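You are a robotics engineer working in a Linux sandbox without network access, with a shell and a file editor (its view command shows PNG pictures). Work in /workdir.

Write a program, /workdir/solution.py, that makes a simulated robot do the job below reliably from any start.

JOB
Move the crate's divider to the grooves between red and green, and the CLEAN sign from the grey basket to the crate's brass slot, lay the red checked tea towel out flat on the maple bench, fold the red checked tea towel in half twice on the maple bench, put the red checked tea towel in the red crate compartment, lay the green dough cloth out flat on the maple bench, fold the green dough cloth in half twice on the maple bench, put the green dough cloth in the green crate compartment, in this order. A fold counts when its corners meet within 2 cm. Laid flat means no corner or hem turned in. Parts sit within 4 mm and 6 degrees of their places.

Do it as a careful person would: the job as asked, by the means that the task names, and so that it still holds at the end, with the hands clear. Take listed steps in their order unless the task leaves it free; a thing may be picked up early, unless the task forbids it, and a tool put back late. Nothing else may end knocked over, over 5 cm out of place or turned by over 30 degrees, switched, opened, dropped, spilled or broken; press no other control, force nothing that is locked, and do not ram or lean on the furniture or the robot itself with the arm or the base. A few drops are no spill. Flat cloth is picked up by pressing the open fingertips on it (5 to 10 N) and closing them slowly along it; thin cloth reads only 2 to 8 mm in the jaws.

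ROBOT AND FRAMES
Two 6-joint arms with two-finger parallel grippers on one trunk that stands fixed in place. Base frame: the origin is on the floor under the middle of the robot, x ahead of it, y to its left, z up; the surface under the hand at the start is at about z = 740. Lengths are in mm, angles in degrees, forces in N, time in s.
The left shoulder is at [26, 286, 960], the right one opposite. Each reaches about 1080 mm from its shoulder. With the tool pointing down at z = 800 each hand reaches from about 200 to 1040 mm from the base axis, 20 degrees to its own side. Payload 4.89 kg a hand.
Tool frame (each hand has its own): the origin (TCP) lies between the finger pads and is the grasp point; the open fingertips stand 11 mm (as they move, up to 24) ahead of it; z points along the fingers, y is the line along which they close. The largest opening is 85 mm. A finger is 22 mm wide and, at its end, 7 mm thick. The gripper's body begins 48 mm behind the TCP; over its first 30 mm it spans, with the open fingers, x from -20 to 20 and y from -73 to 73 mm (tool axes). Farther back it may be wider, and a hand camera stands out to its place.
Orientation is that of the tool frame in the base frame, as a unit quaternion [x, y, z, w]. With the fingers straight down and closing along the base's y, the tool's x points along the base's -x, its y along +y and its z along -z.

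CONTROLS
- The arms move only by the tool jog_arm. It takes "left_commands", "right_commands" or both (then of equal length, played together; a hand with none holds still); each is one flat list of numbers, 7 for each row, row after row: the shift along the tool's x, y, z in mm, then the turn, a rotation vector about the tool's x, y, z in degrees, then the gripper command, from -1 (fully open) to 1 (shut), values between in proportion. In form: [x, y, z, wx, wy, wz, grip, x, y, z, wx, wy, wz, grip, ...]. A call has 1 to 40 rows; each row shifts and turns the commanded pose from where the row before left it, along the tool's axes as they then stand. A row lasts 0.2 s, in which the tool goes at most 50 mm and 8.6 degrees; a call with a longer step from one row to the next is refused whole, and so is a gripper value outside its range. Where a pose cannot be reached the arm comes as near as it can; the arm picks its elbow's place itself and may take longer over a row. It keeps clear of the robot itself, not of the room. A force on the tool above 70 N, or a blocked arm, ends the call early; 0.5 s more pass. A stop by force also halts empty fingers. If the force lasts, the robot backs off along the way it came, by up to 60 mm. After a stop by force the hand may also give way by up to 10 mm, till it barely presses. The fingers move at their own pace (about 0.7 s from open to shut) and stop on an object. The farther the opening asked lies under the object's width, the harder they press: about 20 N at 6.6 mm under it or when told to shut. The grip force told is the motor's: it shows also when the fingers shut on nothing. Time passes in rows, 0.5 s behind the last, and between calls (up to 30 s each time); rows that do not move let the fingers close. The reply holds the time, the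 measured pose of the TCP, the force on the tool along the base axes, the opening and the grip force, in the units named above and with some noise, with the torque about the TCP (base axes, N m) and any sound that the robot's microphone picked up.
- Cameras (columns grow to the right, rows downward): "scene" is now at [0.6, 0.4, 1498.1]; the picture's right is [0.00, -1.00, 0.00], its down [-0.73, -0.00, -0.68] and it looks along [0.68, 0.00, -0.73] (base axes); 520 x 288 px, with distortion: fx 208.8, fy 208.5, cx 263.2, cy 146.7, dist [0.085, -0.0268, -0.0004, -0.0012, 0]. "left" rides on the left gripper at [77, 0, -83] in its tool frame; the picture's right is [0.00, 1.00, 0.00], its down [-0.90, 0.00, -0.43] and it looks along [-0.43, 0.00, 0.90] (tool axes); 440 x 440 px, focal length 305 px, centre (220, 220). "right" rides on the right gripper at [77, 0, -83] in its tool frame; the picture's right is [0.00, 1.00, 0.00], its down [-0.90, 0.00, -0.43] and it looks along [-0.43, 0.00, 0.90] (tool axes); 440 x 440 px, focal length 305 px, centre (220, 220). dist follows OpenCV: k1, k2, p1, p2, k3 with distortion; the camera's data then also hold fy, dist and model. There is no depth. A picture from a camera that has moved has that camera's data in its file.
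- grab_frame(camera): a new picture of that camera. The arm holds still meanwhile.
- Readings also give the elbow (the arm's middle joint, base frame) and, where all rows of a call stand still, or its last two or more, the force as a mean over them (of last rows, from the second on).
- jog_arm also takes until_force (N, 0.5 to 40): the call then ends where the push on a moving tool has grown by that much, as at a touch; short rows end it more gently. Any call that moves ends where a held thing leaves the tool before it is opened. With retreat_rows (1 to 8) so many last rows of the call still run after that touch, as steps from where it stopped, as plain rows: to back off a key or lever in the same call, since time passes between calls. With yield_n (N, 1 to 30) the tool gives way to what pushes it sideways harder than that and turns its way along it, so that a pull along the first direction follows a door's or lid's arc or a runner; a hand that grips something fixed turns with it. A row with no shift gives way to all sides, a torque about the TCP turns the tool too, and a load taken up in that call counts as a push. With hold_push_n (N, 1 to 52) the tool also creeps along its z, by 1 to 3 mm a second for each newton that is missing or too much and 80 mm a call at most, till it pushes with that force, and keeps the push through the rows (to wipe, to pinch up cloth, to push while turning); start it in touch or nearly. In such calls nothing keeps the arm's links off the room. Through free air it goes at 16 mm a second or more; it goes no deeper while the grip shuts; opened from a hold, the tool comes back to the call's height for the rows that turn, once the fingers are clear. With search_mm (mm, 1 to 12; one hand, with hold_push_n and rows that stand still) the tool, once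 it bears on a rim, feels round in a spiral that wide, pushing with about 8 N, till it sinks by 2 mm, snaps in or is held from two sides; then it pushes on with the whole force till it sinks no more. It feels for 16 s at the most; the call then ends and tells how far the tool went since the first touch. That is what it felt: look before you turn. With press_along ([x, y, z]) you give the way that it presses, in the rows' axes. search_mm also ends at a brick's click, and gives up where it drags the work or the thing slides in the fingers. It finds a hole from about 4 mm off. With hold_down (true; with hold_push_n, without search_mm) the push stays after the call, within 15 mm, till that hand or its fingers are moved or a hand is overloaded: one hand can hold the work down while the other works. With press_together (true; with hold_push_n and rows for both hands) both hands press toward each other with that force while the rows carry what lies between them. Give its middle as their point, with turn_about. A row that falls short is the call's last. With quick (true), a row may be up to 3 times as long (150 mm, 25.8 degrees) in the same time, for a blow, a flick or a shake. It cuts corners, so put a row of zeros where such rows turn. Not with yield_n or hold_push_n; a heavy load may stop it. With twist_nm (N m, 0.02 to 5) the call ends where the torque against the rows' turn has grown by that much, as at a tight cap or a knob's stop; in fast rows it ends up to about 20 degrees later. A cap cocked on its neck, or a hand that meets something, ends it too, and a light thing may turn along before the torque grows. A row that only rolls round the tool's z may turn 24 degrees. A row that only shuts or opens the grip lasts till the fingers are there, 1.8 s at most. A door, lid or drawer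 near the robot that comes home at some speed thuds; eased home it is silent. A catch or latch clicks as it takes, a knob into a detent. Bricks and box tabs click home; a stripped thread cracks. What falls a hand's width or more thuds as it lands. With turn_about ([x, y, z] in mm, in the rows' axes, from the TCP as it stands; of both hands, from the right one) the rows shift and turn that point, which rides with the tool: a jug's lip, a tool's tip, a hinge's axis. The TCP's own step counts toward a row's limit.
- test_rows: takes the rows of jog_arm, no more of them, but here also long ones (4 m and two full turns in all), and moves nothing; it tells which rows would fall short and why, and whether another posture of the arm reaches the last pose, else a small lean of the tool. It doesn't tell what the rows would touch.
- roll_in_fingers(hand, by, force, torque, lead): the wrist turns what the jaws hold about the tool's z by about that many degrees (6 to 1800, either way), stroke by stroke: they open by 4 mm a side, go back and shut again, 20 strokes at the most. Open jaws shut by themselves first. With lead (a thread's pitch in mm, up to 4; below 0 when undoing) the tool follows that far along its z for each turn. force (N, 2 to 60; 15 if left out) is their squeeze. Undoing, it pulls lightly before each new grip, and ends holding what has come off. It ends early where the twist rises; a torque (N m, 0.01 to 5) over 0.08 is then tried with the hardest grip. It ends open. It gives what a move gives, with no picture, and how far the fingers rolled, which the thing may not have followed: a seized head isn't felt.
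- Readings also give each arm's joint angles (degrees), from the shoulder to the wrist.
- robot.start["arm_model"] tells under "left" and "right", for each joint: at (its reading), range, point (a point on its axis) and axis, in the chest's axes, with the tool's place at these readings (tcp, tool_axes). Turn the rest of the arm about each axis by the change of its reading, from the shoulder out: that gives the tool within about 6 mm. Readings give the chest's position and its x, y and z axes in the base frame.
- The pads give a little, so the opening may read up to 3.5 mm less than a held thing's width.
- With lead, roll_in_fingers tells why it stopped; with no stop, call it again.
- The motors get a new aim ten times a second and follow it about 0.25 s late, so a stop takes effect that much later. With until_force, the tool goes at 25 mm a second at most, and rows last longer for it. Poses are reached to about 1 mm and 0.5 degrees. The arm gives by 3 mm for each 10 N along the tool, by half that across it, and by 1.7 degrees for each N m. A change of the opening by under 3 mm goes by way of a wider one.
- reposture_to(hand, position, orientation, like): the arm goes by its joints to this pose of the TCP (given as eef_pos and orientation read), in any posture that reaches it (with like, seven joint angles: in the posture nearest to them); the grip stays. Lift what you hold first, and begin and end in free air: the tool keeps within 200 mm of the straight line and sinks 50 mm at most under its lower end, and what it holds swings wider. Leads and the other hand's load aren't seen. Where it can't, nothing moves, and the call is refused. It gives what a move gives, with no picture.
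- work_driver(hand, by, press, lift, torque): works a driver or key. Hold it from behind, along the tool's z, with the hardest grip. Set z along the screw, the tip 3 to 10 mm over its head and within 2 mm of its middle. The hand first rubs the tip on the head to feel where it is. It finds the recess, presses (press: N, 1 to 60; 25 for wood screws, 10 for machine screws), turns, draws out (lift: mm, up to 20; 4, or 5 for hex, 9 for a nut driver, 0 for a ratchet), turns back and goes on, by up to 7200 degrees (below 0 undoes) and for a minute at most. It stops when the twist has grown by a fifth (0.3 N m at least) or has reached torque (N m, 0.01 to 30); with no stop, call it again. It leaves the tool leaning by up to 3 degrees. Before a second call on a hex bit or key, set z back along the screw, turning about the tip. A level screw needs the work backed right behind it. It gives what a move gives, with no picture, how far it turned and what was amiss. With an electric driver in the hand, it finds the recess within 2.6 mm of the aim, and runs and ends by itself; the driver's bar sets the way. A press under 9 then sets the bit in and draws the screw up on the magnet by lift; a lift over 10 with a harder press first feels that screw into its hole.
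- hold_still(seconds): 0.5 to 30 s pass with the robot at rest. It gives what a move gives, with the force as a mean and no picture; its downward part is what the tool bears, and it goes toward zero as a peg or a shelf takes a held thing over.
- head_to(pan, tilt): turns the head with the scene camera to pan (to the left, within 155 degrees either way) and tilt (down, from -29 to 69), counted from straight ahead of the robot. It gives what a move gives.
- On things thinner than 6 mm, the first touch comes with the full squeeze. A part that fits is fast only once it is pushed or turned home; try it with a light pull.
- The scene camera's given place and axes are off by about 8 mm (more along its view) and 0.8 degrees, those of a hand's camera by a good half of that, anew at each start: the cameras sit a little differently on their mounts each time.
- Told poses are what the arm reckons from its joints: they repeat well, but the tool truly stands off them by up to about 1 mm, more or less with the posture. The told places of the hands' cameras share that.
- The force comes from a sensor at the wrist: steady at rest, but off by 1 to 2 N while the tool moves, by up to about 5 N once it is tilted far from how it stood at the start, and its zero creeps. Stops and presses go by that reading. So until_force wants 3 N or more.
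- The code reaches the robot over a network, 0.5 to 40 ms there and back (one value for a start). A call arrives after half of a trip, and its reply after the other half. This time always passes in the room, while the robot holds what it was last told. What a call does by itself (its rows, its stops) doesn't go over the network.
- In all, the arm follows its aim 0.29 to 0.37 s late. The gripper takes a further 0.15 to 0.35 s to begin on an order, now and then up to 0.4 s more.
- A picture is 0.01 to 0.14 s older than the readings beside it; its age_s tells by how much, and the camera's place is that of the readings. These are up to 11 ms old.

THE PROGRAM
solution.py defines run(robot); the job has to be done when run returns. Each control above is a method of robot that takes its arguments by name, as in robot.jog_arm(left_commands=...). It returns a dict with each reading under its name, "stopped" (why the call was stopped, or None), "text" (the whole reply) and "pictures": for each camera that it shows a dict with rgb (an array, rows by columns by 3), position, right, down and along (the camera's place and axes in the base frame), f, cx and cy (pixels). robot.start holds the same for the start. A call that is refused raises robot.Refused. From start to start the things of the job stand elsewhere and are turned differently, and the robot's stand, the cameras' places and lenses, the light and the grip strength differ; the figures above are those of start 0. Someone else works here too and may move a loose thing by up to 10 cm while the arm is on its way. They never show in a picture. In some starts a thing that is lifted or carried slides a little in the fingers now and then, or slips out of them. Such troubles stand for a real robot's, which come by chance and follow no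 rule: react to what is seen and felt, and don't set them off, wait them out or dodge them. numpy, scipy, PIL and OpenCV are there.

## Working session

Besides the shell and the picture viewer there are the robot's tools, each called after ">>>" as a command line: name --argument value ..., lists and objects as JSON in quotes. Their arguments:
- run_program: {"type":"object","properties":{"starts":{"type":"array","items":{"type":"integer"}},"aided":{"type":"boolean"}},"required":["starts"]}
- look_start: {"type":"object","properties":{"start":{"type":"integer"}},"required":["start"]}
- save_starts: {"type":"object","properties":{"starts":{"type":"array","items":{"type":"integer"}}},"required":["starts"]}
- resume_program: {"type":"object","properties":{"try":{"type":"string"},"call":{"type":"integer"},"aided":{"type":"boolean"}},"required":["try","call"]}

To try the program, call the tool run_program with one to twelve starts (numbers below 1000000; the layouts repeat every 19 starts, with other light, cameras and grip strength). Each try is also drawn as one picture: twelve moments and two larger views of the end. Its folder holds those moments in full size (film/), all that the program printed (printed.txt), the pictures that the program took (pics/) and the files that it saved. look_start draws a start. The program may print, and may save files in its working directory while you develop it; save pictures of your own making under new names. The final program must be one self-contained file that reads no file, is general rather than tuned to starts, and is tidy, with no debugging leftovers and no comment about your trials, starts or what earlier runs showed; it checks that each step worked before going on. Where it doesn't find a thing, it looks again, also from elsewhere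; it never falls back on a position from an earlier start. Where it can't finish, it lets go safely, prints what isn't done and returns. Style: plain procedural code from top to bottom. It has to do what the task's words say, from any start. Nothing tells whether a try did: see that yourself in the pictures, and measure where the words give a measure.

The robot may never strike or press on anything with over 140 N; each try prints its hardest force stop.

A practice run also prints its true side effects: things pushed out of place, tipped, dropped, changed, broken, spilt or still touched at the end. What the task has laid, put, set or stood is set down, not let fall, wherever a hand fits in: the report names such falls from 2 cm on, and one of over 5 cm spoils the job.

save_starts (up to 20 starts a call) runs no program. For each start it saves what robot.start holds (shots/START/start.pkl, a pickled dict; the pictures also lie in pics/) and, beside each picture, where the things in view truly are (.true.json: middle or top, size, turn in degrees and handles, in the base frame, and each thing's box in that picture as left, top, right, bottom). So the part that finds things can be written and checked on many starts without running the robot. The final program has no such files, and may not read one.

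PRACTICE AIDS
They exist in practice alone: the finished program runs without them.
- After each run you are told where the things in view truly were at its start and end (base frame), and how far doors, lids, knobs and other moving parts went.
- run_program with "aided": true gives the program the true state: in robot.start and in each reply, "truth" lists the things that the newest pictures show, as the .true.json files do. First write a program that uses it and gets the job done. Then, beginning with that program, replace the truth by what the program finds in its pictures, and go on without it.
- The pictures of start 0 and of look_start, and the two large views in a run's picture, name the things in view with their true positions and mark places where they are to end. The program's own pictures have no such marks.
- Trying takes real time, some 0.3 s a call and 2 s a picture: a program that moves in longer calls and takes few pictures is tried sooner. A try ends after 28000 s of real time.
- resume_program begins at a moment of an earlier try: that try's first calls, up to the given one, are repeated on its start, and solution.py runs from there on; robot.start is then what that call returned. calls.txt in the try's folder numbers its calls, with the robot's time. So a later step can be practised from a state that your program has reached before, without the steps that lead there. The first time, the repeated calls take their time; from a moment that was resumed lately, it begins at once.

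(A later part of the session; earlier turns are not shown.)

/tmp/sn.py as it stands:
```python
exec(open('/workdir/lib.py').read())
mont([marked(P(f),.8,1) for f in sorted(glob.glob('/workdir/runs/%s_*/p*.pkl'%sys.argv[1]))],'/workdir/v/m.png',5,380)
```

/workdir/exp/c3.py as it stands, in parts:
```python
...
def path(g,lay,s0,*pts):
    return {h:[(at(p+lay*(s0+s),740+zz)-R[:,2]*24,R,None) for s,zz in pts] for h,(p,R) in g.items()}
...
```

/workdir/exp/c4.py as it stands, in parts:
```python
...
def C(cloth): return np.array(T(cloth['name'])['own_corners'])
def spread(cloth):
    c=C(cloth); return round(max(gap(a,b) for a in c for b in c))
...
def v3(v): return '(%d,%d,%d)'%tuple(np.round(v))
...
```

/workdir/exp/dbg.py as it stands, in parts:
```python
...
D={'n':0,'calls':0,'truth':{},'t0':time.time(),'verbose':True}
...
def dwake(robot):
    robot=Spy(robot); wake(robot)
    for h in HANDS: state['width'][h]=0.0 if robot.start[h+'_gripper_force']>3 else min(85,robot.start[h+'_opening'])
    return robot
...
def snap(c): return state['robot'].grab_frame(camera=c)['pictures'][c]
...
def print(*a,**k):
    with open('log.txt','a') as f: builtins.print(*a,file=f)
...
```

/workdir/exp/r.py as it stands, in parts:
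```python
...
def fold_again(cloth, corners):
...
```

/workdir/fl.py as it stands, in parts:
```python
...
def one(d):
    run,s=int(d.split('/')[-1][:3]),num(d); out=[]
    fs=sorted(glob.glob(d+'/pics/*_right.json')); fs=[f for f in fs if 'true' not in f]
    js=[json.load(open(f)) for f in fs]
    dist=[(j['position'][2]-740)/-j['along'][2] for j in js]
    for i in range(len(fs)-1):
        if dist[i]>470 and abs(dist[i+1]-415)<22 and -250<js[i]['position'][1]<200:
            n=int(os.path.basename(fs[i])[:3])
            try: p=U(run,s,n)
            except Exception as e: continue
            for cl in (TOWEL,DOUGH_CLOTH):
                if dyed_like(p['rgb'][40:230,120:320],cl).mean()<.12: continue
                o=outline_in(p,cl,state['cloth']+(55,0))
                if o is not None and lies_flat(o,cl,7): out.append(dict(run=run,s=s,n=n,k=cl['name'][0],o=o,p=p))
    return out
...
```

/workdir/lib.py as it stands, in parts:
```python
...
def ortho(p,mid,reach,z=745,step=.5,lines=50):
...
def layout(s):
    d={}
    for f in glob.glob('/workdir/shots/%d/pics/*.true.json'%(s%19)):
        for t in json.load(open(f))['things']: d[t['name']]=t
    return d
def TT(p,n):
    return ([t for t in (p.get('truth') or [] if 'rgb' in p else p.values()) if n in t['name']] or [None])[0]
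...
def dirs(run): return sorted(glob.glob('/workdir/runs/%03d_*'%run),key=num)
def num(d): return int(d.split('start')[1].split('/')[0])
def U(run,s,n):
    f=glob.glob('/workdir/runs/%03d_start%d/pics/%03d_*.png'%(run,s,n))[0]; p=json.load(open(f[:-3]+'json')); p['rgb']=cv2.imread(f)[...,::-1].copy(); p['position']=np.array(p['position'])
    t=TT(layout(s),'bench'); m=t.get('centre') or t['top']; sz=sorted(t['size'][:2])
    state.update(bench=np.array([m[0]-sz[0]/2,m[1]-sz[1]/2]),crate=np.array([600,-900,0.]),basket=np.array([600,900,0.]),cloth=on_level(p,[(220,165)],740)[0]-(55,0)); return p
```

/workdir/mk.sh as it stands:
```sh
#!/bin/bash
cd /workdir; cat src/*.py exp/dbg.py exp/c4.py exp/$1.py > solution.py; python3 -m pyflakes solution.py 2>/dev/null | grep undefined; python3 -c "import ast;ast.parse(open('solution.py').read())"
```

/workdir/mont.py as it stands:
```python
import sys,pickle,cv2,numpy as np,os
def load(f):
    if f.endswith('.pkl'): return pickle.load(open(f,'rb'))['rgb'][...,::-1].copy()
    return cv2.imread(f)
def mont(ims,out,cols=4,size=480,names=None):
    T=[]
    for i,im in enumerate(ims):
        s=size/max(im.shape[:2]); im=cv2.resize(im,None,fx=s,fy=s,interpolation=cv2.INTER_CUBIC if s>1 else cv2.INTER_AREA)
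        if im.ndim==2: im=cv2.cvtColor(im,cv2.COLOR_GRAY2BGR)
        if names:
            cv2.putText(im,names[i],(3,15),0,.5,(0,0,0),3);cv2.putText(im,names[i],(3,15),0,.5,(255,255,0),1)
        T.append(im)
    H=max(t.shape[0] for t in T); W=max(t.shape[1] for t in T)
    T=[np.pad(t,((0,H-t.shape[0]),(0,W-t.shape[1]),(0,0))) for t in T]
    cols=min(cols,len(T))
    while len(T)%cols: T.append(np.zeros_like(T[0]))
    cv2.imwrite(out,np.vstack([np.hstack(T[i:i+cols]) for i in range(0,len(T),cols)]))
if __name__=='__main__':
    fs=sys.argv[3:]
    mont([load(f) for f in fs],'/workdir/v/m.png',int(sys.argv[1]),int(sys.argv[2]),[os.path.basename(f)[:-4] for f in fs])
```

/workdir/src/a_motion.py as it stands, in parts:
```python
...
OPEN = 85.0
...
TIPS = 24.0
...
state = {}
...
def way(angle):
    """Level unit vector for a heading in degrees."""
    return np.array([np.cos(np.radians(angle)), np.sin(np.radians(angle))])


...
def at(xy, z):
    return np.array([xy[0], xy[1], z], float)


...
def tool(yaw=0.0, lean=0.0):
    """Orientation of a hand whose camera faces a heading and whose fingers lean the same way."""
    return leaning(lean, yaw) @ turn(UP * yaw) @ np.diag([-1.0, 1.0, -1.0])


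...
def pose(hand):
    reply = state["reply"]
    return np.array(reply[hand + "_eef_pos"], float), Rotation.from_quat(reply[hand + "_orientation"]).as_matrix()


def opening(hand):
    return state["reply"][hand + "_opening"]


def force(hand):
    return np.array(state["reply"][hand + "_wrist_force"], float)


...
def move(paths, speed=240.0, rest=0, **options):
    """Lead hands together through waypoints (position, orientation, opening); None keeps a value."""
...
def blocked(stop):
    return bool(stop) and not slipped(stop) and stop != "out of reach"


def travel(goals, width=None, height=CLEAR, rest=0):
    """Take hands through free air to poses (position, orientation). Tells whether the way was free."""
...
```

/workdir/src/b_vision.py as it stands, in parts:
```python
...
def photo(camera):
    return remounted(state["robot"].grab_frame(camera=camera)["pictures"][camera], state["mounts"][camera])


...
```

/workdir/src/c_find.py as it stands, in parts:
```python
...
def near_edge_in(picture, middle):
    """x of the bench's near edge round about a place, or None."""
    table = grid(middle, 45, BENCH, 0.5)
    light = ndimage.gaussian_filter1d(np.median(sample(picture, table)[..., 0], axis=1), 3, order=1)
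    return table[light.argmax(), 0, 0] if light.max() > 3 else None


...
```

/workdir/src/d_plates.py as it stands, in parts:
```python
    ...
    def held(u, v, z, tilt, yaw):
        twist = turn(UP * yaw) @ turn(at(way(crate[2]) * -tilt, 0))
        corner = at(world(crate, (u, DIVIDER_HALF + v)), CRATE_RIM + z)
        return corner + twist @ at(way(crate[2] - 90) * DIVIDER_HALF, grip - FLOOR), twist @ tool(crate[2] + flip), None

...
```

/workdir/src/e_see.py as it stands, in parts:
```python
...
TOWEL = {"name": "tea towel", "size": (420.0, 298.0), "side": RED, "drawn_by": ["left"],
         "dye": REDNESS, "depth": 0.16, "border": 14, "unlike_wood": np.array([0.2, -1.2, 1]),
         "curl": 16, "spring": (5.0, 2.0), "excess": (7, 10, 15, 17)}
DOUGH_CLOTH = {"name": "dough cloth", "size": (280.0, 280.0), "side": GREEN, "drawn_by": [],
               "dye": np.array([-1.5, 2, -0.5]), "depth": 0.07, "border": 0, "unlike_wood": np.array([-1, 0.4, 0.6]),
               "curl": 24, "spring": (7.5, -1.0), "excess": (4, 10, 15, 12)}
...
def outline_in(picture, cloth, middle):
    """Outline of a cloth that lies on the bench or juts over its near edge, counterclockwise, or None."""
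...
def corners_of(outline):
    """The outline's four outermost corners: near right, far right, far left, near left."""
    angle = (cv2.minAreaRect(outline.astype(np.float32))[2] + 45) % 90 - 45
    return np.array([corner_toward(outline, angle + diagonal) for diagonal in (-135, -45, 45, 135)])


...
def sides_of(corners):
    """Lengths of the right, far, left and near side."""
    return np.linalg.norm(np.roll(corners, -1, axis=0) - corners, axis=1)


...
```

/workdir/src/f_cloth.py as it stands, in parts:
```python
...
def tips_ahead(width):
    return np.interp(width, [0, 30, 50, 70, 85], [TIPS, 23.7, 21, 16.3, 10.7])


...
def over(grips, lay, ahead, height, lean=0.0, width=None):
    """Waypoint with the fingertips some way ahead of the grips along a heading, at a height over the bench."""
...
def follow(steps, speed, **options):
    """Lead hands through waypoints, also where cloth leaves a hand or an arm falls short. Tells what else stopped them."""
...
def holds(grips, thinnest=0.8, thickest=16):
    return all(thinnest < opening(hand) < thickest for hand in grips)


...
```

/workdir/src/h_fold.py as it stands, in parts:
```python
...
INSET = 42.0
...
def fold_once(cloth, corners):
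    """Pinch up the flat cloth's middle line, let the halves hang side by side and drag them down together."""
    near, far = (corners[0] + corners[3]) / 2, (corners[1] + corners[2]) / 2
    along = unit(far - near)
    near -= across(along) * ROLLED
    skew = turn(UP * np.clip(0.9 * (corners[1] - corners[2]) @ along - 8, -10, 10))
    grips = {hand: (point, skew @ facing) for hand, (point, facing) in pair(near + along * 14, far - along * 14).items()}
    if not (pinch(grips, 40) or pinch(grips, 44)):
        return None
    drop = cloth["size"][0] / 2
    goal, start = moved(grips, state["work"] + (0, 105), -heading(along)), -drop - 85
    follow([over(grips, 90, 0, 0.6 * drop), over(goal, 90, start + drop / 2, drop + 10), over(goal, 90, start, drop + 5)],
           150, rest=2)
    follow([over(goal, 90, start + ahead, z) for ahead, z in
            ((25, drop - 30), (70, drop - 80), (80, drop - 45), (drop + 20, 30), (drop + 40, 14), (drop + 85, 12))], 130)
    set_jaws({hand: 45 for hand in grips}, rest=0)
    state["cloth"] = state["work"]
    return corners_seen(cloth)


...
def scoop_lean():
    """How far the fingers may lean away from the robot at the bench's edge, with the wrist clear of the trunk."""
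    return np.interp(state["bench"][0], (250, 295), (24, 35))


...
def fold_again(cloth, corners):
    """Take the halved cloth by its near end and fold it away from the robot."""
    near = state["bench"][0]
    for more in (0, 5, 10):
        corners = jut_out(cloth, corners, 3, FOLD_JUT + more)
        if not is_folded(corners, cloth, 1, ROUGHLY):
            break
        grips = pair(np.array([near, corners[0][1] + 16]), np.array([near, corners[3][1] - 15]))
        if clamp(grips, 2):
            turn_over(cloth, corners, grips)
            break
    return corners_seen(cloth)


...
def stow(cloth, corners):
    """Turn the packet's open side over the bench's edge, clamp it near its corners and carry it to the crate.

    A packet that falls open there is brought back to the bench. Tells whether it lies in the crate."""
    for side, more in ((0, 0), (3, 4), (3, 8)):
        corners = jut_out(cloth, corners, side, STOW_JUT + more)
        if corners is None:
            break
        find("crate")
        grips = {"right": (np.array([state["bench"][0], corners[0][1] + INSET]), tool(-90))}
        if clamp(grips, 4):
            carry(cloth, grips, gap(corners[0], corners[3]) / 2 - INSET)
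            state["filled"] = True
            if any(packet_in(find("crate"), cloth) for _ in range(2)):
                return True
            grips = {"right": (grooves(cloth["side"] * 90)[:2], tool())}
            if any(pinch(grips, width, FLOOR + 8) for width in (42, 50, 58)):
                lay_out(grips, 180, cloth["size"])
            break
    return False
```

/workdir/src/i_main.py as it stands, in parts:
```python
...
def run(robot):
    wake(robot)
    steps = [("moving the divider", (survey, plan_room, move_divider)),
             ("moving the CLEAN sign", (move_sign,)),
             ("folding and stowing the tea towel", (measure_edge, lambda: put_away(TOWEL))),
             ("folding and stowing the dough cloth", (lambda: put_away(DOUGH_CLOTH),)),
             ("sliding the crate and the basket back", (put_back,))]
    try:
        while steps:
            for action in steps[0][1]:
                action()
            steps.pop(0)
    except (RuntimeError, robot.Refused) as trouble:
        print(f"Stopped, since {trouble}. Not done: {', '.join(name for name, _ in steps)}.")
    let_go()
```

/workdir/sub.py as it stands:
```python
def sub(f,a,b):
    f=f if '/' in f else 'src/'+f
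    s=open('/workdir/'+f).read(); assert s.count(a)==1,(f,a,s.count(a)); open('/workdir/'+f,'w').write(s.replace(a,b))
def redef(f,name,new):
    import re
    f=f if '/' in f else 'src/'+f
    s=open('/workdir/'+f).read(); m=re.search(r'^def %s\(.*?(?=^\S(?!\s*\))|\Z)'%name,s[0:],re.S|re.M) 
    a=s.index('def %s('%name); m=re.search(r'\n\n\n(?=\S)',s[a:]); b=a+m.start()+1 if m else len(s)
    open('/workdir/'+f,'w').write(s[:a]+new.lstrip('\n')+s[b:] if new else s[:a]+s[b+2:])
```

```bash
cd /workdir && cat > exp/r401.py <<'E'
@guarded
def run(robot):
    robot=dwake(robot); D['verbose']=False
    cl=DOUGH_CLOTH
    state.update(bench=np.array([395.,-690]),crate=np.array([650,-480,0.]),basket=np.array([625,340,180.]),work=np.array([590,-51.]),cloth=np.array([500,-51.]))
    c=corners_of(outline_in(photo('right'),cl,state['cloth'])); t=C(cl); print(c.round().tolist(),(t-(395,0,740)).tolist())
    n=np.argsort(t[:,0])[:2]
    c[[0,3],0]=c[[1,2],0]-(279,283.5)
    fo=follow
    def g(steps,speed,**k):
        w=sys._getframe(1).f_code.co_name
        if w not in('clamp','lay_down') or 'right' not in steps[0]: return fo(steps,speed,**k)
        e=EVERY if w=='clamp' else 99
        for i in range(0,len(steps),e):
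            fo(steps[i:i+e],speed,**k)
            snap('right'); print(w,i,*[v3(x) for x in C(cl)[n]-(395,0,740)],opening('right'))
    globals()['follow']=g
    globals()['jut_out']=lambda *a: c
    fold_again(cl,c); t=C(cl); print('END',*[v3(x) for x in t-at(t.mean(0),740)],spread(cl))
E
(cat exp/trace.py exp/r401.py; echo "EVERY=2; SPAN=(12,40); SWEEP=0; RIN=16") > exp/r.py; ./mk.sh r
```

```text
(no output)
```

>>> resume_program --try "073_start401" --call 252 --aided true

```text
start 401: the program ran to its end; ended at 706 s after 32 calls; force stops 0; side effects: none; picture: runs/076_start401/film.png
truly, at the start (base frame, mm): linen crate middle [693.0, -387.0, 765.0], turned -163.0 degrees; crate divider middle [741.0, -548.0, 779.0], turned -163.0 degrees; clean sign middle [432.0, 245.0, 781.0], turned -87.0 degrees; red checked tea towel middle [713.0, 261.0, 759.0], its own corners [[805.0, 376.0, 746.0], [610.0, 366.0, 768.0], [649.0, 149.0, 747.0], [806.0, 160.0, 749.0]], 32% lying open; maple bench top [810.0, -10.0, 740.0], turned 90.0 degrees; red crate compartment top [721.0, -481.0, 746.0], turned -163.0 degrees; green dough cloth middle [541.0, 252.0, 758.0], its own corners [[613.0, 339.0, 767.0], [441.0, 341.0, 753.0], [455.0, 148.0, 745.0], [640.0, 162.0, 745.0]], 46% lying open; green crate compartment top [665.0, -292.0, 746.0], turned -163.0 degrees; grey wash basket middle [625.0, 256.0, 767.0], turned -87.0 degrees
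truly, at the end (base frame, mm): linen crate middle [653.0, -451.0, 765.0], turned -92.0 degrees; crate divider middle [647.0, -451.0, 779.0], turned -92.0 degrees; clean sign middle [459.0, -444.0, 781.0], turned -92.0 degrees; red checked tea towel middle [756.0, -453.0, 750.0], its own corners [[815.0, -567.0, 747.0], [808.0, -566.0, 748.0], [807.0, -559.0, 747.0], [812.0, -556.0, 756.0]], 26% lying open; maple bench top [810.0, -10.0, 740.0], turned 90.0 degrees; green dough cloth middle [579.0, -51.0, 746.0], its own corners [[655.0, -111.0, 741.0], [655.0, -112.0, 743.0], [645.0, -112.0, 745.0], [642.0, -108.0, 749.0]], 28% lying open; green crate compartment top [554.0, -447.0, 746.0], turned -92.0 degrees; grey wash basket middle [616.0, 339.0, 767.0], turned -90.0 degrees
```

```bash
cd /workdir; cat runs/076_start401/log.txt; python3 /tmp/sn.py 076
```

```text
[[363.0, -115.0], [644.0, -119.0], [641.0, 18.0], [362.0, 27.0]] [[254.0, -115.0, 1.0], [254.0, -117.0, 3.0], [-26.0, -112.0, 0.0], [-24.0, -105.0, -9.0]]
clamp 0 (-26,-112,0) (-24,-105,-9) 85.3
clamp 2 (-25,-112,6) (-23,-105,-3) 76.7
clamp 4 (-21,-112,20) (-21,-101,15) 58.0
clamp 6 (-19,-111,24) (-21,-103,20) 43.9
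clamp 8 (-18,-110,25) (-20,-103,21) 30.4
clamp 10 (-18,-110,25) (-20,-103,21) 16.9
  #15 jog 2r 3s t=684 l [376.0, 17.0, 763.7] F[-8.2, -0.7, 0.4] o9.1 g4.8 r [376.1, -104.5, 762.8] F[-10.4, 0.9, 0.4] o9.9 g5.5 stopped in row 2 (right hand): the held thing left the tool; the comma 
clamp 12 (-19,-113,19) (-21,-104,18) 5.7
lay_down 0 (239,-111,27) (238,-103,31) 15.6
lay_down 0 (246,-110,23) (243,-104,26) 31.7
lay_down 0 (250,-112,5) (247,-108,9) 31.7
END (6,0,1) (6,-1,3) (-4,-1,5) (-7,3,9) 16
```

View /workdir/v/m.png

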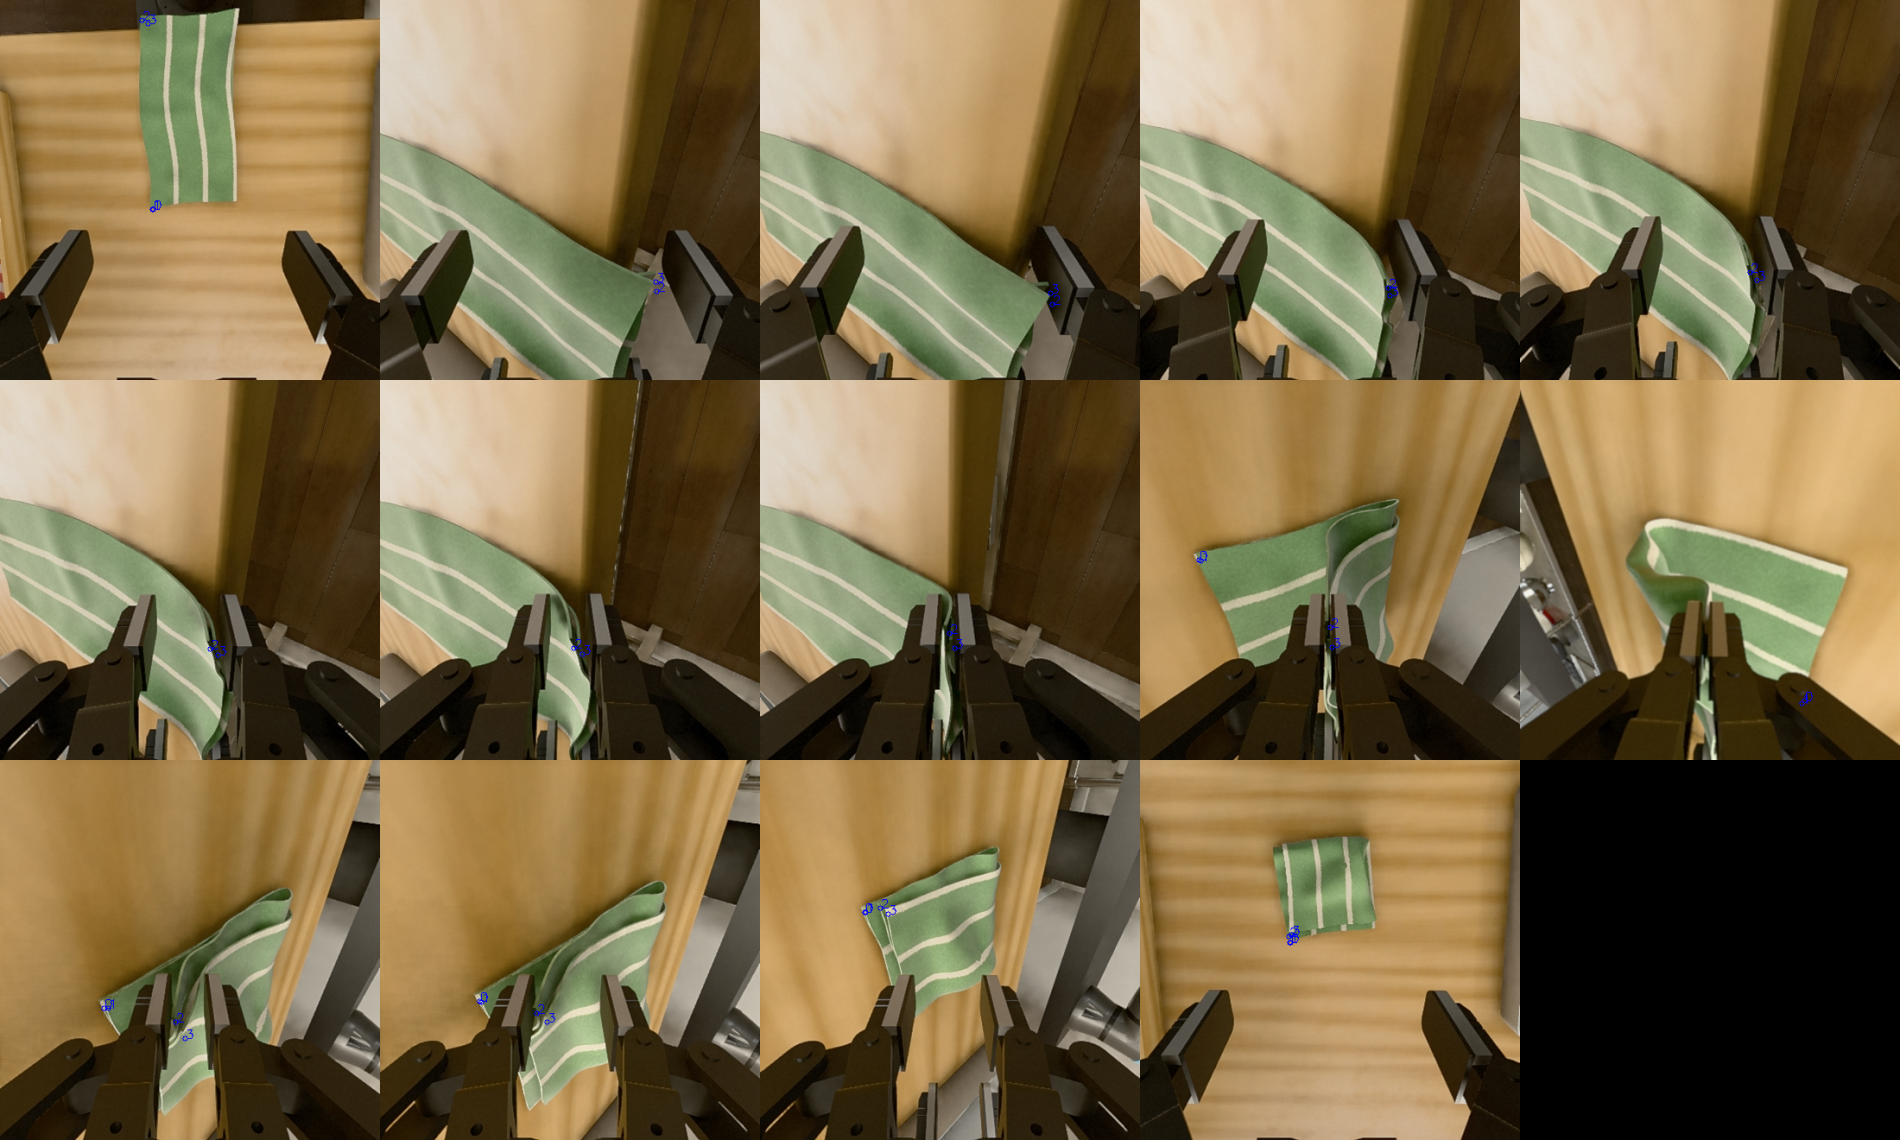

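```bash
cd /workdir && python3 - <<'E'
exec(open('/workdir/lib.py').read())
for n in (70,81,118,121):
    p=U(73,401,n); print(n,p['position'],near_edge_in(p,(398,-51)))
E
sed -n '/^def play/,/^def travel/p' src/a_motion.py
```

```text
70 [ 456.3 -512.9 1022.8] None
81 [ 396.7  -44.2 1000. ] 382.0
118 [ 629.1 -104.9 1238.4] 416.0
121 [ 551.1 -104.6 1320. ] 381.5
def play(rows, **options):
    """Send rows for one or both hands, in as many calls as they need. Tells why it stopped, or None."""
    for first in range(0, max(map(len, rows.values())), 40):
        commands = {hand + "_commands": [float(x) for row in some[first:first + 40] for x in row]
                    for hand, some in rows.items()}
        state["reply"] = state["robot"].jog_arm(**commands, **options)
        if state["reply"]["stopped"]:
            return state["reply"]["stopped"]
        if "out of reach" in state["reply"]["text"]:
            return "out of reach"
    return None


def move(paths, speed=240.0, rest=0, **options):
    """Lead hands together through waypoints (position, orientation, opening); None keeps a value."""
    now = {hand: pose(hand) for hand in paths}
    rows = {hand: [] for hand in paths}
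    for index in range(max(map(len, paths.values()))):
        legs, count = {}, 0
        for hand, path in paths.items():
            position, orientation, width = path[index] if index < len(path) else (None, None, None)
            here, facing = now[hand]
            position = here if position is None else position
            orientation = facing if orientation is None else orientation
            spin = turn_between(facing, orientation)
            legs[hand] = (position - here, facing, spin)
            now[hand] = (position, orientation)
            if width is not None and width != state["width"][hand]:
                state["width"][hand], count = width, max(count, 1)
            need = max(gap(position, here) / (0.2 * speed), np.linalg.norm(spin) / 8.4)
            count = max(count, int(np.ceil(need - 1e-3)))
        for hand, (shift, facing, spin) in legs.items():
            for step in range(count):
                axes = facing @ turn(spin * step / count)
                rows[hand].append([*(axes.T @ shift / count), *(spin / count), grip_value(state["width"][hand])])
    for hand in paths:
        rows[hand] += [[0.0] * 6 + [grip_value(state["width"][hand])]] * rest
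    return play(rows, **options)


def set_jaws(widths, steps=1, rest=2, **options):
    """Bring the fingers of hands that stand still to new openings, over a number of rows."""
    rows = {}
    for hand, width in widths.items():
        ramp = list(np.linspace(state["width"][hand], width, steps + 1)[1:]) + [width] * rest
        rows[hand] = [[0.0] * 6 + [grip_value(w)] for w in ramp]
        state["width"][hand] = width
    return play(rows, **options)


def slipped(stop):
    return bool(stop) and "left the tool" in stop


def blocked(stop):
    return bool(stop) and not slipped(stop) and stop != "out of reach"


def travel(goals, width=None, height=CLEAR, rest=0):
```

```bash
cd /workdir && sed -n '/^def near_edge_in/,/^def /p' src/*.py | head -40; cat > /tmp/t.py <<'E'
exec(open('/workdir/lib.py').read())
ims=[]
for run in (69,73):
  for d in dirs(run):
    s=num(d)
    for f in sorted(glob.glob(d+'/pics/*_right.json')):
        if 'true' in f: continue
        j=json.load(open(f))
        if abs(j['position'][2]-1000)<3 and j['along'][2]<-.99:
            n=int(os.path.basename(f)[:3]); p=U(run,s,n); t=state['bench'][0]; y=p['position'][1]
            if abs(p['position'][0]-t)>40: continue
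            e=near_edge_in(p,(p['position'][0],y)); print(s,s%19,n,TT(layout(s),'bench')['size'],'true',t,'cam',p['position'][0],'err',None if e is None else e-t)
            im,px=ortho(p,(t,y),60,740,.4,0); cv2.line(im,(0,150),(60,150),(255,0,0),1)
            if e: cv2.line(im,(240,px((e,y))[1]),(300,px((e,y))[1]),(0,255,0),1)
            cv2.putText(im,str(s),(3,14),0,.5,(255,0,0),1); ims.append(im)
mont(ims,'/workdir/v/m.png',8,240)
E
python3 /tmp/t.py
```

```text
def near_edge_in(picture, middle):
    """x of the bench's near edge round about a place, or None."""
    table = grid(middle, 45, BENCH, 0.5)
    light = ndimage.gaussian_filter1d(np.median(sample(picture, table)[..., 0], axis=1), 3, order=1)
    return table[light.argmax(), 0, 0] if light.max() > 3 else None


def shows_red_end(picture, crate):Traceback (most recent call last):
  File "/tmp/t.py", line 16, in <module>
    mont(ims,'/workdir/v/m.png',8,240)
    ~~~~^^^^^^^^^^^^^^^^^^^^^^^^^^^^^^
  File "/workdir/mont.py", line 13, in mont
    H=max(t.shape[0] for t in T); W=max(t.shape[1] for t in T)
ValueError: max() iterable argument is empty
```

View /workdir/v/m.png

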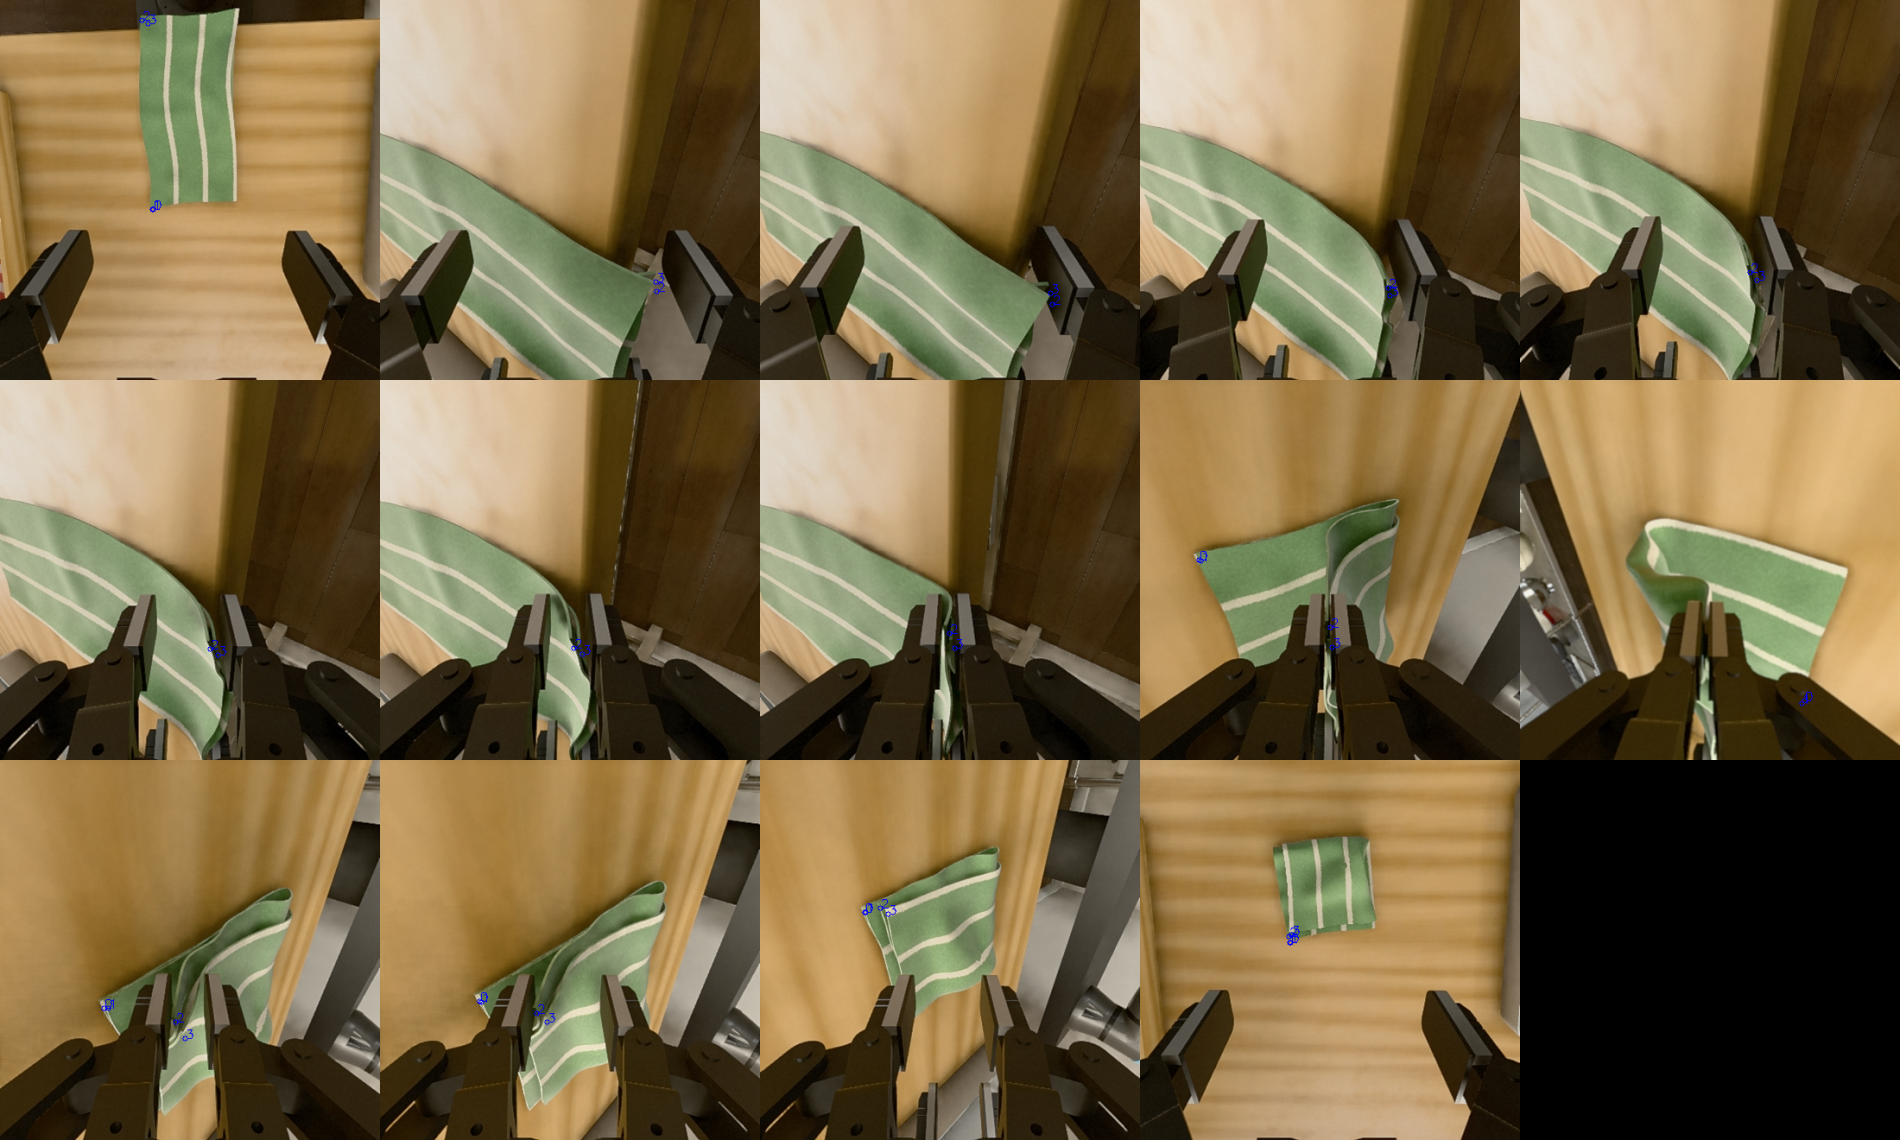

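```bash
cd /workdir && cat runs/073_start401/pics/081_right.json | head -c 600; sed -i "s/ and j\['along'\]\[2\]<-.99//; s/if abs(p\['position'\]\[0\]-t)>40: continue/if abs(p['position'][0]-t)>60 or abs(y)>200: continue/" /tmp/t.py; python3 /tmp/t.py
```

```text
{"position": [396.7, -44.2, 1000.0], "right": [-0.001, 1.0, 0.0002], "down": [0.989, 0.001, 0.1479], "along": [0.1479, 0.0003, -0.989], "f": 304.7, "cx": 220.0, "cy": 220.0, "age_s": 0.107}382 2 81 [1360.0, 830.0] true 395.0 cam 381.9 err -9.100000000000023
383 3 81 [1360.0, 830.0] true 345.0 cam 349.2 err -13.800000000000011
384 4 80 [1360.0, 830.0] true 395.0 cam 392.8 err -6.199999999999989
385 5 80 [1360.0, 830.0] true 345.0 cam 353.0 err -13.0
386 6 91 [1360.0, 830.0] true 295.0 cam 279.7 err -11.800000000000011
387 7 80 [1360.0, 830.0] true 445.0 cam 431.0 err -17.0
388 8 79 [1360.0, 830.0] true 345.0 cam 345.1 err -11.399999999999977
389 9 79 [1360.0, 830.0] true 445.0 cam 433.2 err -11.300000000000011
390 10 80 [1360.0, 830.0] true 395.0 cam 394.6 err -11.399999999999977
391 11 89 [1360.0, 830.0] true 395.0 cam 391.3 err -8.699999999999989
392 12 139 [1360.0, 830.0] true 295.0 cam 289.7 err -13.300000000000011
393 13 115 [1360.0, 830.0] true 395.0 cam 398.0 err -10.5
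395 15 81 [1360.0, 830.0] true 495.0 cam 502.0 err -7.0
396 16 80 [1360.0, 830.0] true 295.0 cam 295.7 err -1.3000000000000114
397 17 180 [1360.0, 830.0] true 395.0 cam 397.5 err -11.0
398 18 80 [1360.0, 830.0] true 445.0 cam 445.0 err -5.0
399 0 168 [1360.0, 830.0] true 395.0 cam 402.8 err -9.699999999999989
400 1 80 [1360.0, 830.0] true 395.0 cam 383.5 err -4.5
401 2 81 [1360.0, 830.0] true 395.0 cam 396.7 err -12.800000000000011
403 4 83 [1360.0, 830.0] true 395.0 cam 411.9 err -9.600000000000023
404 5 112 [1360.0, 830.0] true 345.0 cam 333.3 err -13.199999999999989
406 7 80 [1360.0, 830.0] true 445.0 cam 446.2 err -9.300000000000011
408 9 79 [1360.0, 830.0] true 445.0 cam 457.2 err -6.800000000000011
409 10 80 [1360.0, 830.0] true 395.0 cam 375.6 err -18.899999999999977
```

View /workdir/v/m.png

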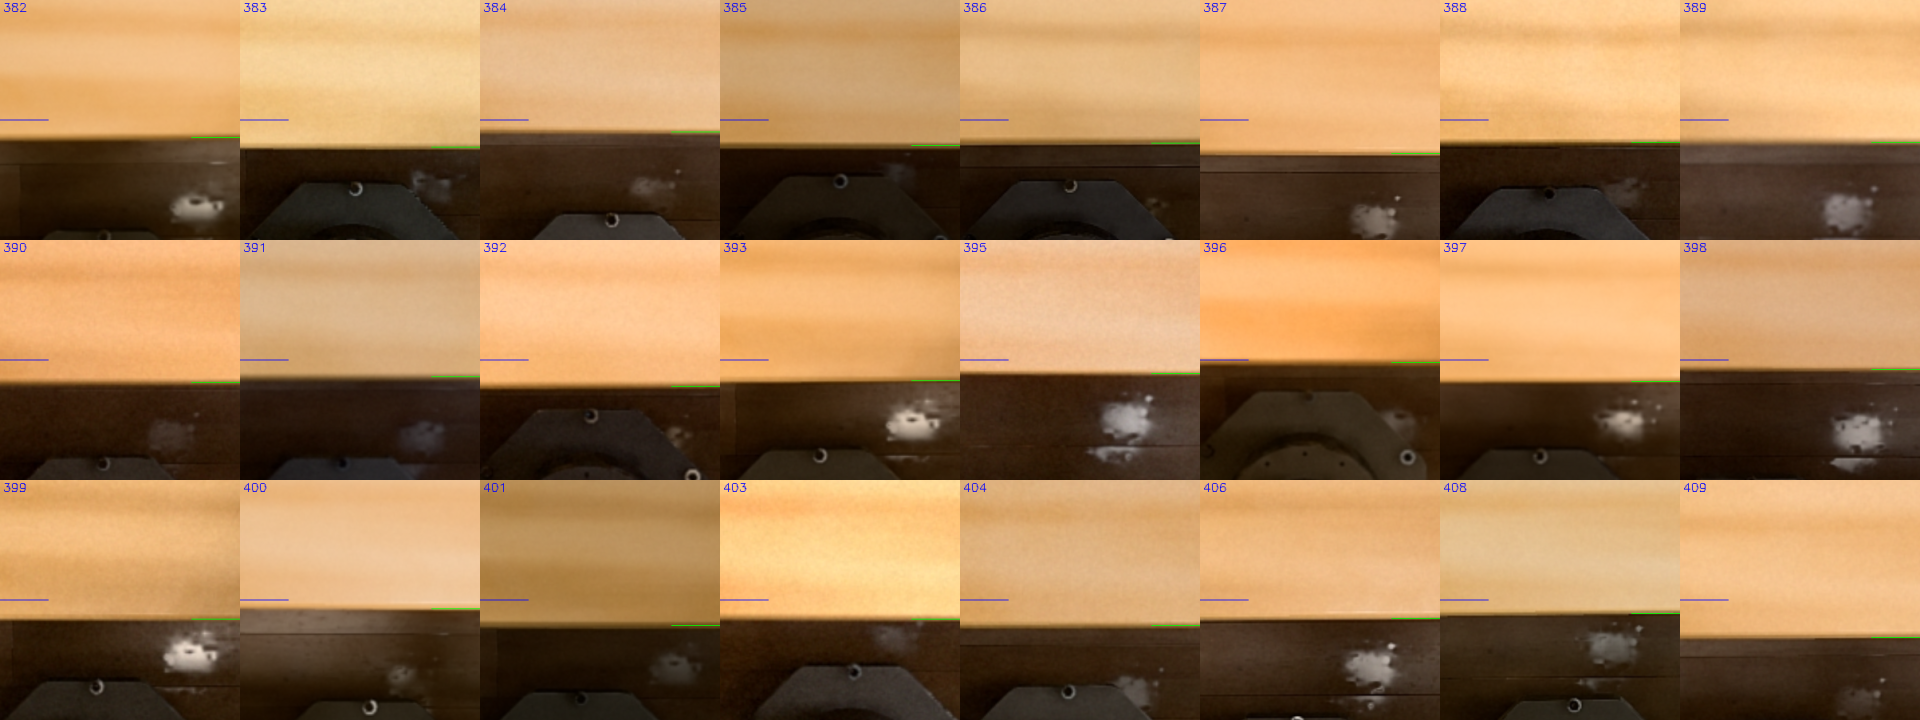

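```bash
cd /workdir && sed -n '/^def move_sign/,/^def /p' src/d_plates.py | head -30; sed -n '/^def arrange/,/^def /p' src/*.py | head -24; cat > /tmp/ed.py <<'E'
from sub import *
redef('src/h_fold.py','clamp','''
def lower_tip(grips, ahead, height, width=OPEN):
    """Waypoint for leaning fingers, with the lower one's tip some way ahead of the grips at a height over the bench."""
    lean = scoop_lean()
    tips = (ahead, height) + way(lean) * width / 2 + way(lean - 90) * (TIPS - tips_ahead(width))
    return over(grips, 0, *tips, lean, width)


def feel_edge():
    """Touch the bench's near edge with the fingertip that goes under the hems, since the camera is some mm off."""
    grips = {"right": (np.array([state["bench"][0], state["work"][1]]), tool(-90))}
    travel({"right": lower_tip(grips, -26, 12)["right"][:2]}, OPEN)
    follow([lower_tip(grips, -16, -14)], 80, rest=2)
    beyond = lower_tip(grips, 16, -14)["right"]
    touched = blocked(move({"right": [beyond]}, speed=5, until_force=4))
    state["edge"] = state["bench"][0] + touched * np.clip(16 + (pose("right")[0] - beyond[0])[0], -12, 12)
    follow([lower_tip(grips, -26, height) for height in (-8, 30)], 120)


def clamp(grips, layers):
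    """Bring the lower finger up under the layers that jut over the edge and shut on them. Tells whether all are held."""
    travel({hand: step[:2] for hand, step in lower_tip(grips, -40, 12).items()}, OPEN)
    follow([lower_tip(grips, *step) for step in (
        (-36, -14), (-23, -26), (-8, -31), (-5, -16), (-4, -4), (-3, -1, 76), (-3, 0, 66), (-2, 1, 56), (-2, 2, 48),
        (-2, 3, 40), (-2, 4, 32), (-1, 5, 24), (-1, 6, 16), (-1, 6.5, 8), (0, 7, 0))], 80, rest=1)
    if holds(grips, thinnest=0.35 + 0.8 * layers):
        return True
    follow([lower_tip(grips, *step) for step in ((-8, 0, 24), (-14, -6, 48), (-26, -12), (-38, -10), (-38, 30))], 50)
    return False
''')
sub('src/h_fold.py','''            return corners
    return None''','''            return corners + (state["edge"] - near, 0)
    return None''')
sub('src/h_fold.py','''    near = state["bench"][0]
    for more in''','''    near = state["edge"]
    for more in''')
sub('src/h_fold.py','np.array([state["bench"][0], corners[0][1] + INSET])','np.array([state["edge"], corners[0][1] + INSET])')
sub('src/i_main.py','(measure_edge, lambda','(measure_edge, feel_edge, lambda')
E
PYTHONPATH=/workdir python3 /tmp/ed.py
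cat > exp/r.py <<'E'
@guarded
def run(robot):
    robot=dwake(robot); D['verbose']=False
    cl=DOUGH_CLOTH
    state.update(bench=np.array([382.,-690]),crate=np.array([650,-451,178.]),basket=np.array([625,340,180.]),work=np.array([590,-44.]),cloth=np.array([500,-51.]))
    c=corners_of(outline_in(photo('right'),cl,state['cloth'])); t=C(cl)
    n=np.argsort(t[:,0])[:2]
    c[[0,3],0]=c[[1,2],0]-(279,283.5)
    D['verbose']=True; state['work'][1]=-190; feel_edge(); state['work'][1]=-44; print('EDGE',state['edge'])
    c+=(state['edge']-382,0)
    cc=clamp
    def g(*a):
        r=cc(*a); snap('right'); print('clamp',*[v3(x) for x in C(cl)[n]-(385,0,740)],opening('right')); D['verbose']=False; return r
    globals()['clamp']=g
    globals()['jut_out']=lambda *a: c
    fold_again(cl,c); t=C(cl); print('END',*[v3(x) for x in t-at(t.mean(0),740)],spread(cl))
E
./mk.sh r
```

```text
def move_sign():
    goal = state["aside"]["basket"].copy()
    goal[0] = max(goal[0], state["bench"][0] + 270)
    while spare("right", at(world(goal, (POCKET, -40)), SIGN_GRIP + 110), tool(90)) < 10 and goal[1] > 0:
        goal[1] -= 20
    slide("basket", goal)
    for attempt in range(10):
        if (retake_sign() if attempt else take_sign(pocket(), FLOOR)) and carry_sign():
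            if not feel_sign_in() and opening("right") > 1:
                stand_plate(SIGN_GRIP)
            elif is_seated(SIGN_TOP):
                return
    raise RuntimeError("the sign does not go into the slot")
def arrange(name, places):
    """Look for the crate or the basket and slide it to its place if it is not there. Gives a picture of it there."""
    travel({hand: parked(hand) for hand in HANDS}, OPEN)
    picture, before = find(name), state[name]
    slide(name, places[name])
    return picture if state[name] is before else find(name)


# ---------------------------------------------------------------- recovering a plate that has slipped
# The place of a standing plate points the way it faces, that of a lying one to its top.

def paleness(picture, table):
```

>>> resume_program --try "073_start401" --call 252 --aided true

```text
start 401: the program ran to its end; ended at 712 s after 20 calls; force stops 0; side effects: none; picture: runs/077_start401/film.png
truly, at the start (base frame, mm): linen crate middle [693.0, -387.0, 765.0], turned -163.0 degrees; crate divider middle [741.0, -548.0, 779.0], turned -163.0 degrees; clean sign middle [432.0, 245.0, 781.0], turned -87.0 degrees; red checked tea towel middle [713.0, 261.0, 759.0], its own corners [[805.0, 376.0, 746.0], [610.0, 366.0, 768.0], [649.0, 149.0, 747.0], [806.0, 160.0, 749.0]], 32% lying open; maple bench top [810.0, -10.0, 740.0], turned 90.0 degrees; red crate compartment top [721.0, -481.0, 746.0], turned -163.0 degrees; green dough cloth middle [541.0, 252.0, 758.0], its own corners [[613.0, 339.0, 767.0], [441.0, 341.0, 753.0], [455.0, 148.0, 745.0], [640.0, 162.0, 745.0]], 46% lying open; green crate compartment top [665.0, -292.0, 746.0], turned -163.0 degrees; grey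 wash basket middle [625.0, 256.0, 767.0], turned -87.0 degrees
truly, at the end (base frame, mm): linen crate middle [653.0, -451.0, 765.0], turned -92.0 degrees; crate divider middle [647.0, -451.0, 779.0], turned -92.0 degrees; red checked tea towel middle [756.0, -453.0, 750.0], its own corners [[815.0, -567.0, 747.0], [808.0, -566.0, 748.0], [807.0, -559.0, 747.0], [812.0, -556.0, 756.0]], 26% lying open; maple bench top [810.0, -10.0, 740.0], turned 90.0 degrees; green dough cloth middle [580.0, -54.0, 745.0], its own corners [[655.0, -110.0, 741.0], [654.0, -111.0, 742.0], [654.0, -113.0, 744.0], [650.0, -108.0, 750.0]], 28% lying open; green crate compartment top [554.0, -447.0, 746.0], turned -92.0 degrees; grey wash basket middle [616.0, 339.0, 767.0], turned -90.0 degrees
```

```bash
cd /workdir; cat runs/077_start401/log.txt
```

```text
  #2 jog 15r 4s t=673 r [382.5, -190.2, 787.2] F[0.1, -0.3, 0.9] o85.3 g0.1  
  #3 jog 4r 2s t=674 r [395.6, -190.5, 759.2] F[0.7, 0.4, 0.4] o85.3 g0.0  
  #4 jog 32r 4s t=679 r [414.2, -190.2, 758.3] F[-0.9, -0.6, 0.5] o85.3 g0.7 stopped in row 22 (right hand): the force on the tool changed by as mu 
  #5 jog 4r 2s t=680 r [385.0, -190.1, 802.8] F[1.1, -0.1, -0.5] o85.3 g0.0  
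EDGE 385.5233059866741
  #6 jog 27r 6s t=687 l [374.4, 16.8, 785.1] F[1.6, -1.2, 0.5] o84.8 g0.0 r [374.2, -103.7, 785.6] F[0.8, -0.5, 1.0] o85.3 g0.0  
  #7 jog 18r 13s t=691 l [372.3, 16.5, 766.6] F[2.8, -2.0, 2.3] o3.1 g14.7 r [372.0, -103.2, 767.8] F[2.3, -0.4, 3.6] o2.9 g30.4  
  #8 pic right
clamp (-11,-111,26) (-10,-103,24) 2.9
END (2,0,1) (1,0,2) (1,-2,4) (-3,2,10) 10
```

```bash
cd /workdir && cat > exp/r.py <<'E'
@guarded
def run(robot):
    robot=dwake(robot); D['verbose']=False
    cl=TOWEL
    state.update(bench=np.array([384.,-590]),edge=385.5,filled=False,crate=np.array([641.5,-437,-1.]),basket=np.array([625,340,180.]),work=np.array([590,-44.]),cloth=np.array([540,-44.]))
    c=corners_of(outline_in(photo('right'),cl,state['cloth'])); t=C(cl)
    c[[0,3],0]=c[[1,2],0]-LEN; c+=(1.5,0); print(c.round().tolist())
    cc=clamp
    def g(*a):
        print('before',*[v3(x) for x in C(cl)-(385,0,740)])
        r=cc(*a); snap('right'); print('clamp',r,*[v3(x) for x in C(cl)-(385,0,740)],opening('right'),force('right')); return r
    globals()['clamp']=g
    j=jut_out
    globals()['jut_out']=lambda *a: c
    c=fold_again(cl,c); t=C(cl); print('END',*[v3(x) for x in t-at(t.mean(0),740)],spread(cl))
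    globals()['jut_out']=j
    print(stow(cl,c)); t=C(cl); print('END',*[v3(x) for x in t-at(t.mean(0),740)],spread(cl))
E
python3 - <<'E' >> exp/r.py
exec(open('/workdir/lib.py').read())
p=U(73,397,250); c=corners_of(outline_in(p,TOWEL,state['cloth'])); print('LEN=',sides_of(c)[[0,2]].round(1).tolist())
E
tail -1 exp/r.py; ./mk.sh r
```

```text
LEN= [297.2, 297.0]
```

>>> resume_program --try "073_start397" --call 215 --aided true

```text
start 397: the program ran to its end; ended at 540 s after 24 calls; force stops 0; side effects: none; picture: runs/078_start397/film.png
truly, at the start (base frame, mm): linen crate middle [724.0, -281.0, 765.0], turned 57.0 degrees; crate divider middle [583.0, -190.0, 779.0], turned 57.0 degrees; clean sign middle [426.0, 359.0, 781.0], turned -93.0 degrees; red checked tea towel middle [707.0, 343.0, 759.0], its own corners [[812.0, 446.0, 746.0], [617.0, 459.0, 768.0], [630.0, 239.0, 747.0], [788.0, 232.0, 749.0]], 32% lying open; maple bench top [810.0, 90.0, 740.0], turned 90.0 degrees; red crate compartment top [641.0, -227.0, 746.0], turned 57.0 degrees; green dough cloth middle [535.0, 354.0, 758.0], its own corners [[617.0, 432.0, 766.0], [447.0, 454.0, 753.0], [438.0, 260.0, 745.0], [623.0, 253.0, 745.0]], 46% lying open; green crate compartment top [808.0, -335.0, 746.0], turned 57.0 degrees; grey wash basket middle [619.0, 348.0, 767.0], turned -93.0 degrees
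truly, at the end (base frame, mm): linen crate middle [635.0, -437.0, 765.0], turned 89.0 degrees; crate divider middle [642.0, -435.0, 779.0], turned 89.0 degrees; clean sign middle [830.0, -440.0, 781.0], turned 89.0 degrees; red checked tea towel middle [468.0, -56.0, 745.0], its own corners [[364.0, -123.0, 734.0], [382.0, -102.0, 751.0], [365.0, -123.0, 741.0], [362.0, -122.0, 738.0]], 26% lying open; maple bench top [810.0, 90.0, 740.0], turned 90.0 degrees; red crate compartment top [537.0, -435.0, 746.0], turned 89.0 degrees; green dough cloth middle [537.0, 341.0, 757.0], its own corners [[634.0, 425.0, 745.0], [442.0, 437.0, 754.0], [442.0, 242.0, 745.0], [640.0, 245.0, 745.0]], 49% lying open; green crate compartment top [734.0, -439.0, 746.0], turned 89.0 degrees; grey wash basket middle [619.0, 339.0, 767.0], turned -90.0 degrees
```

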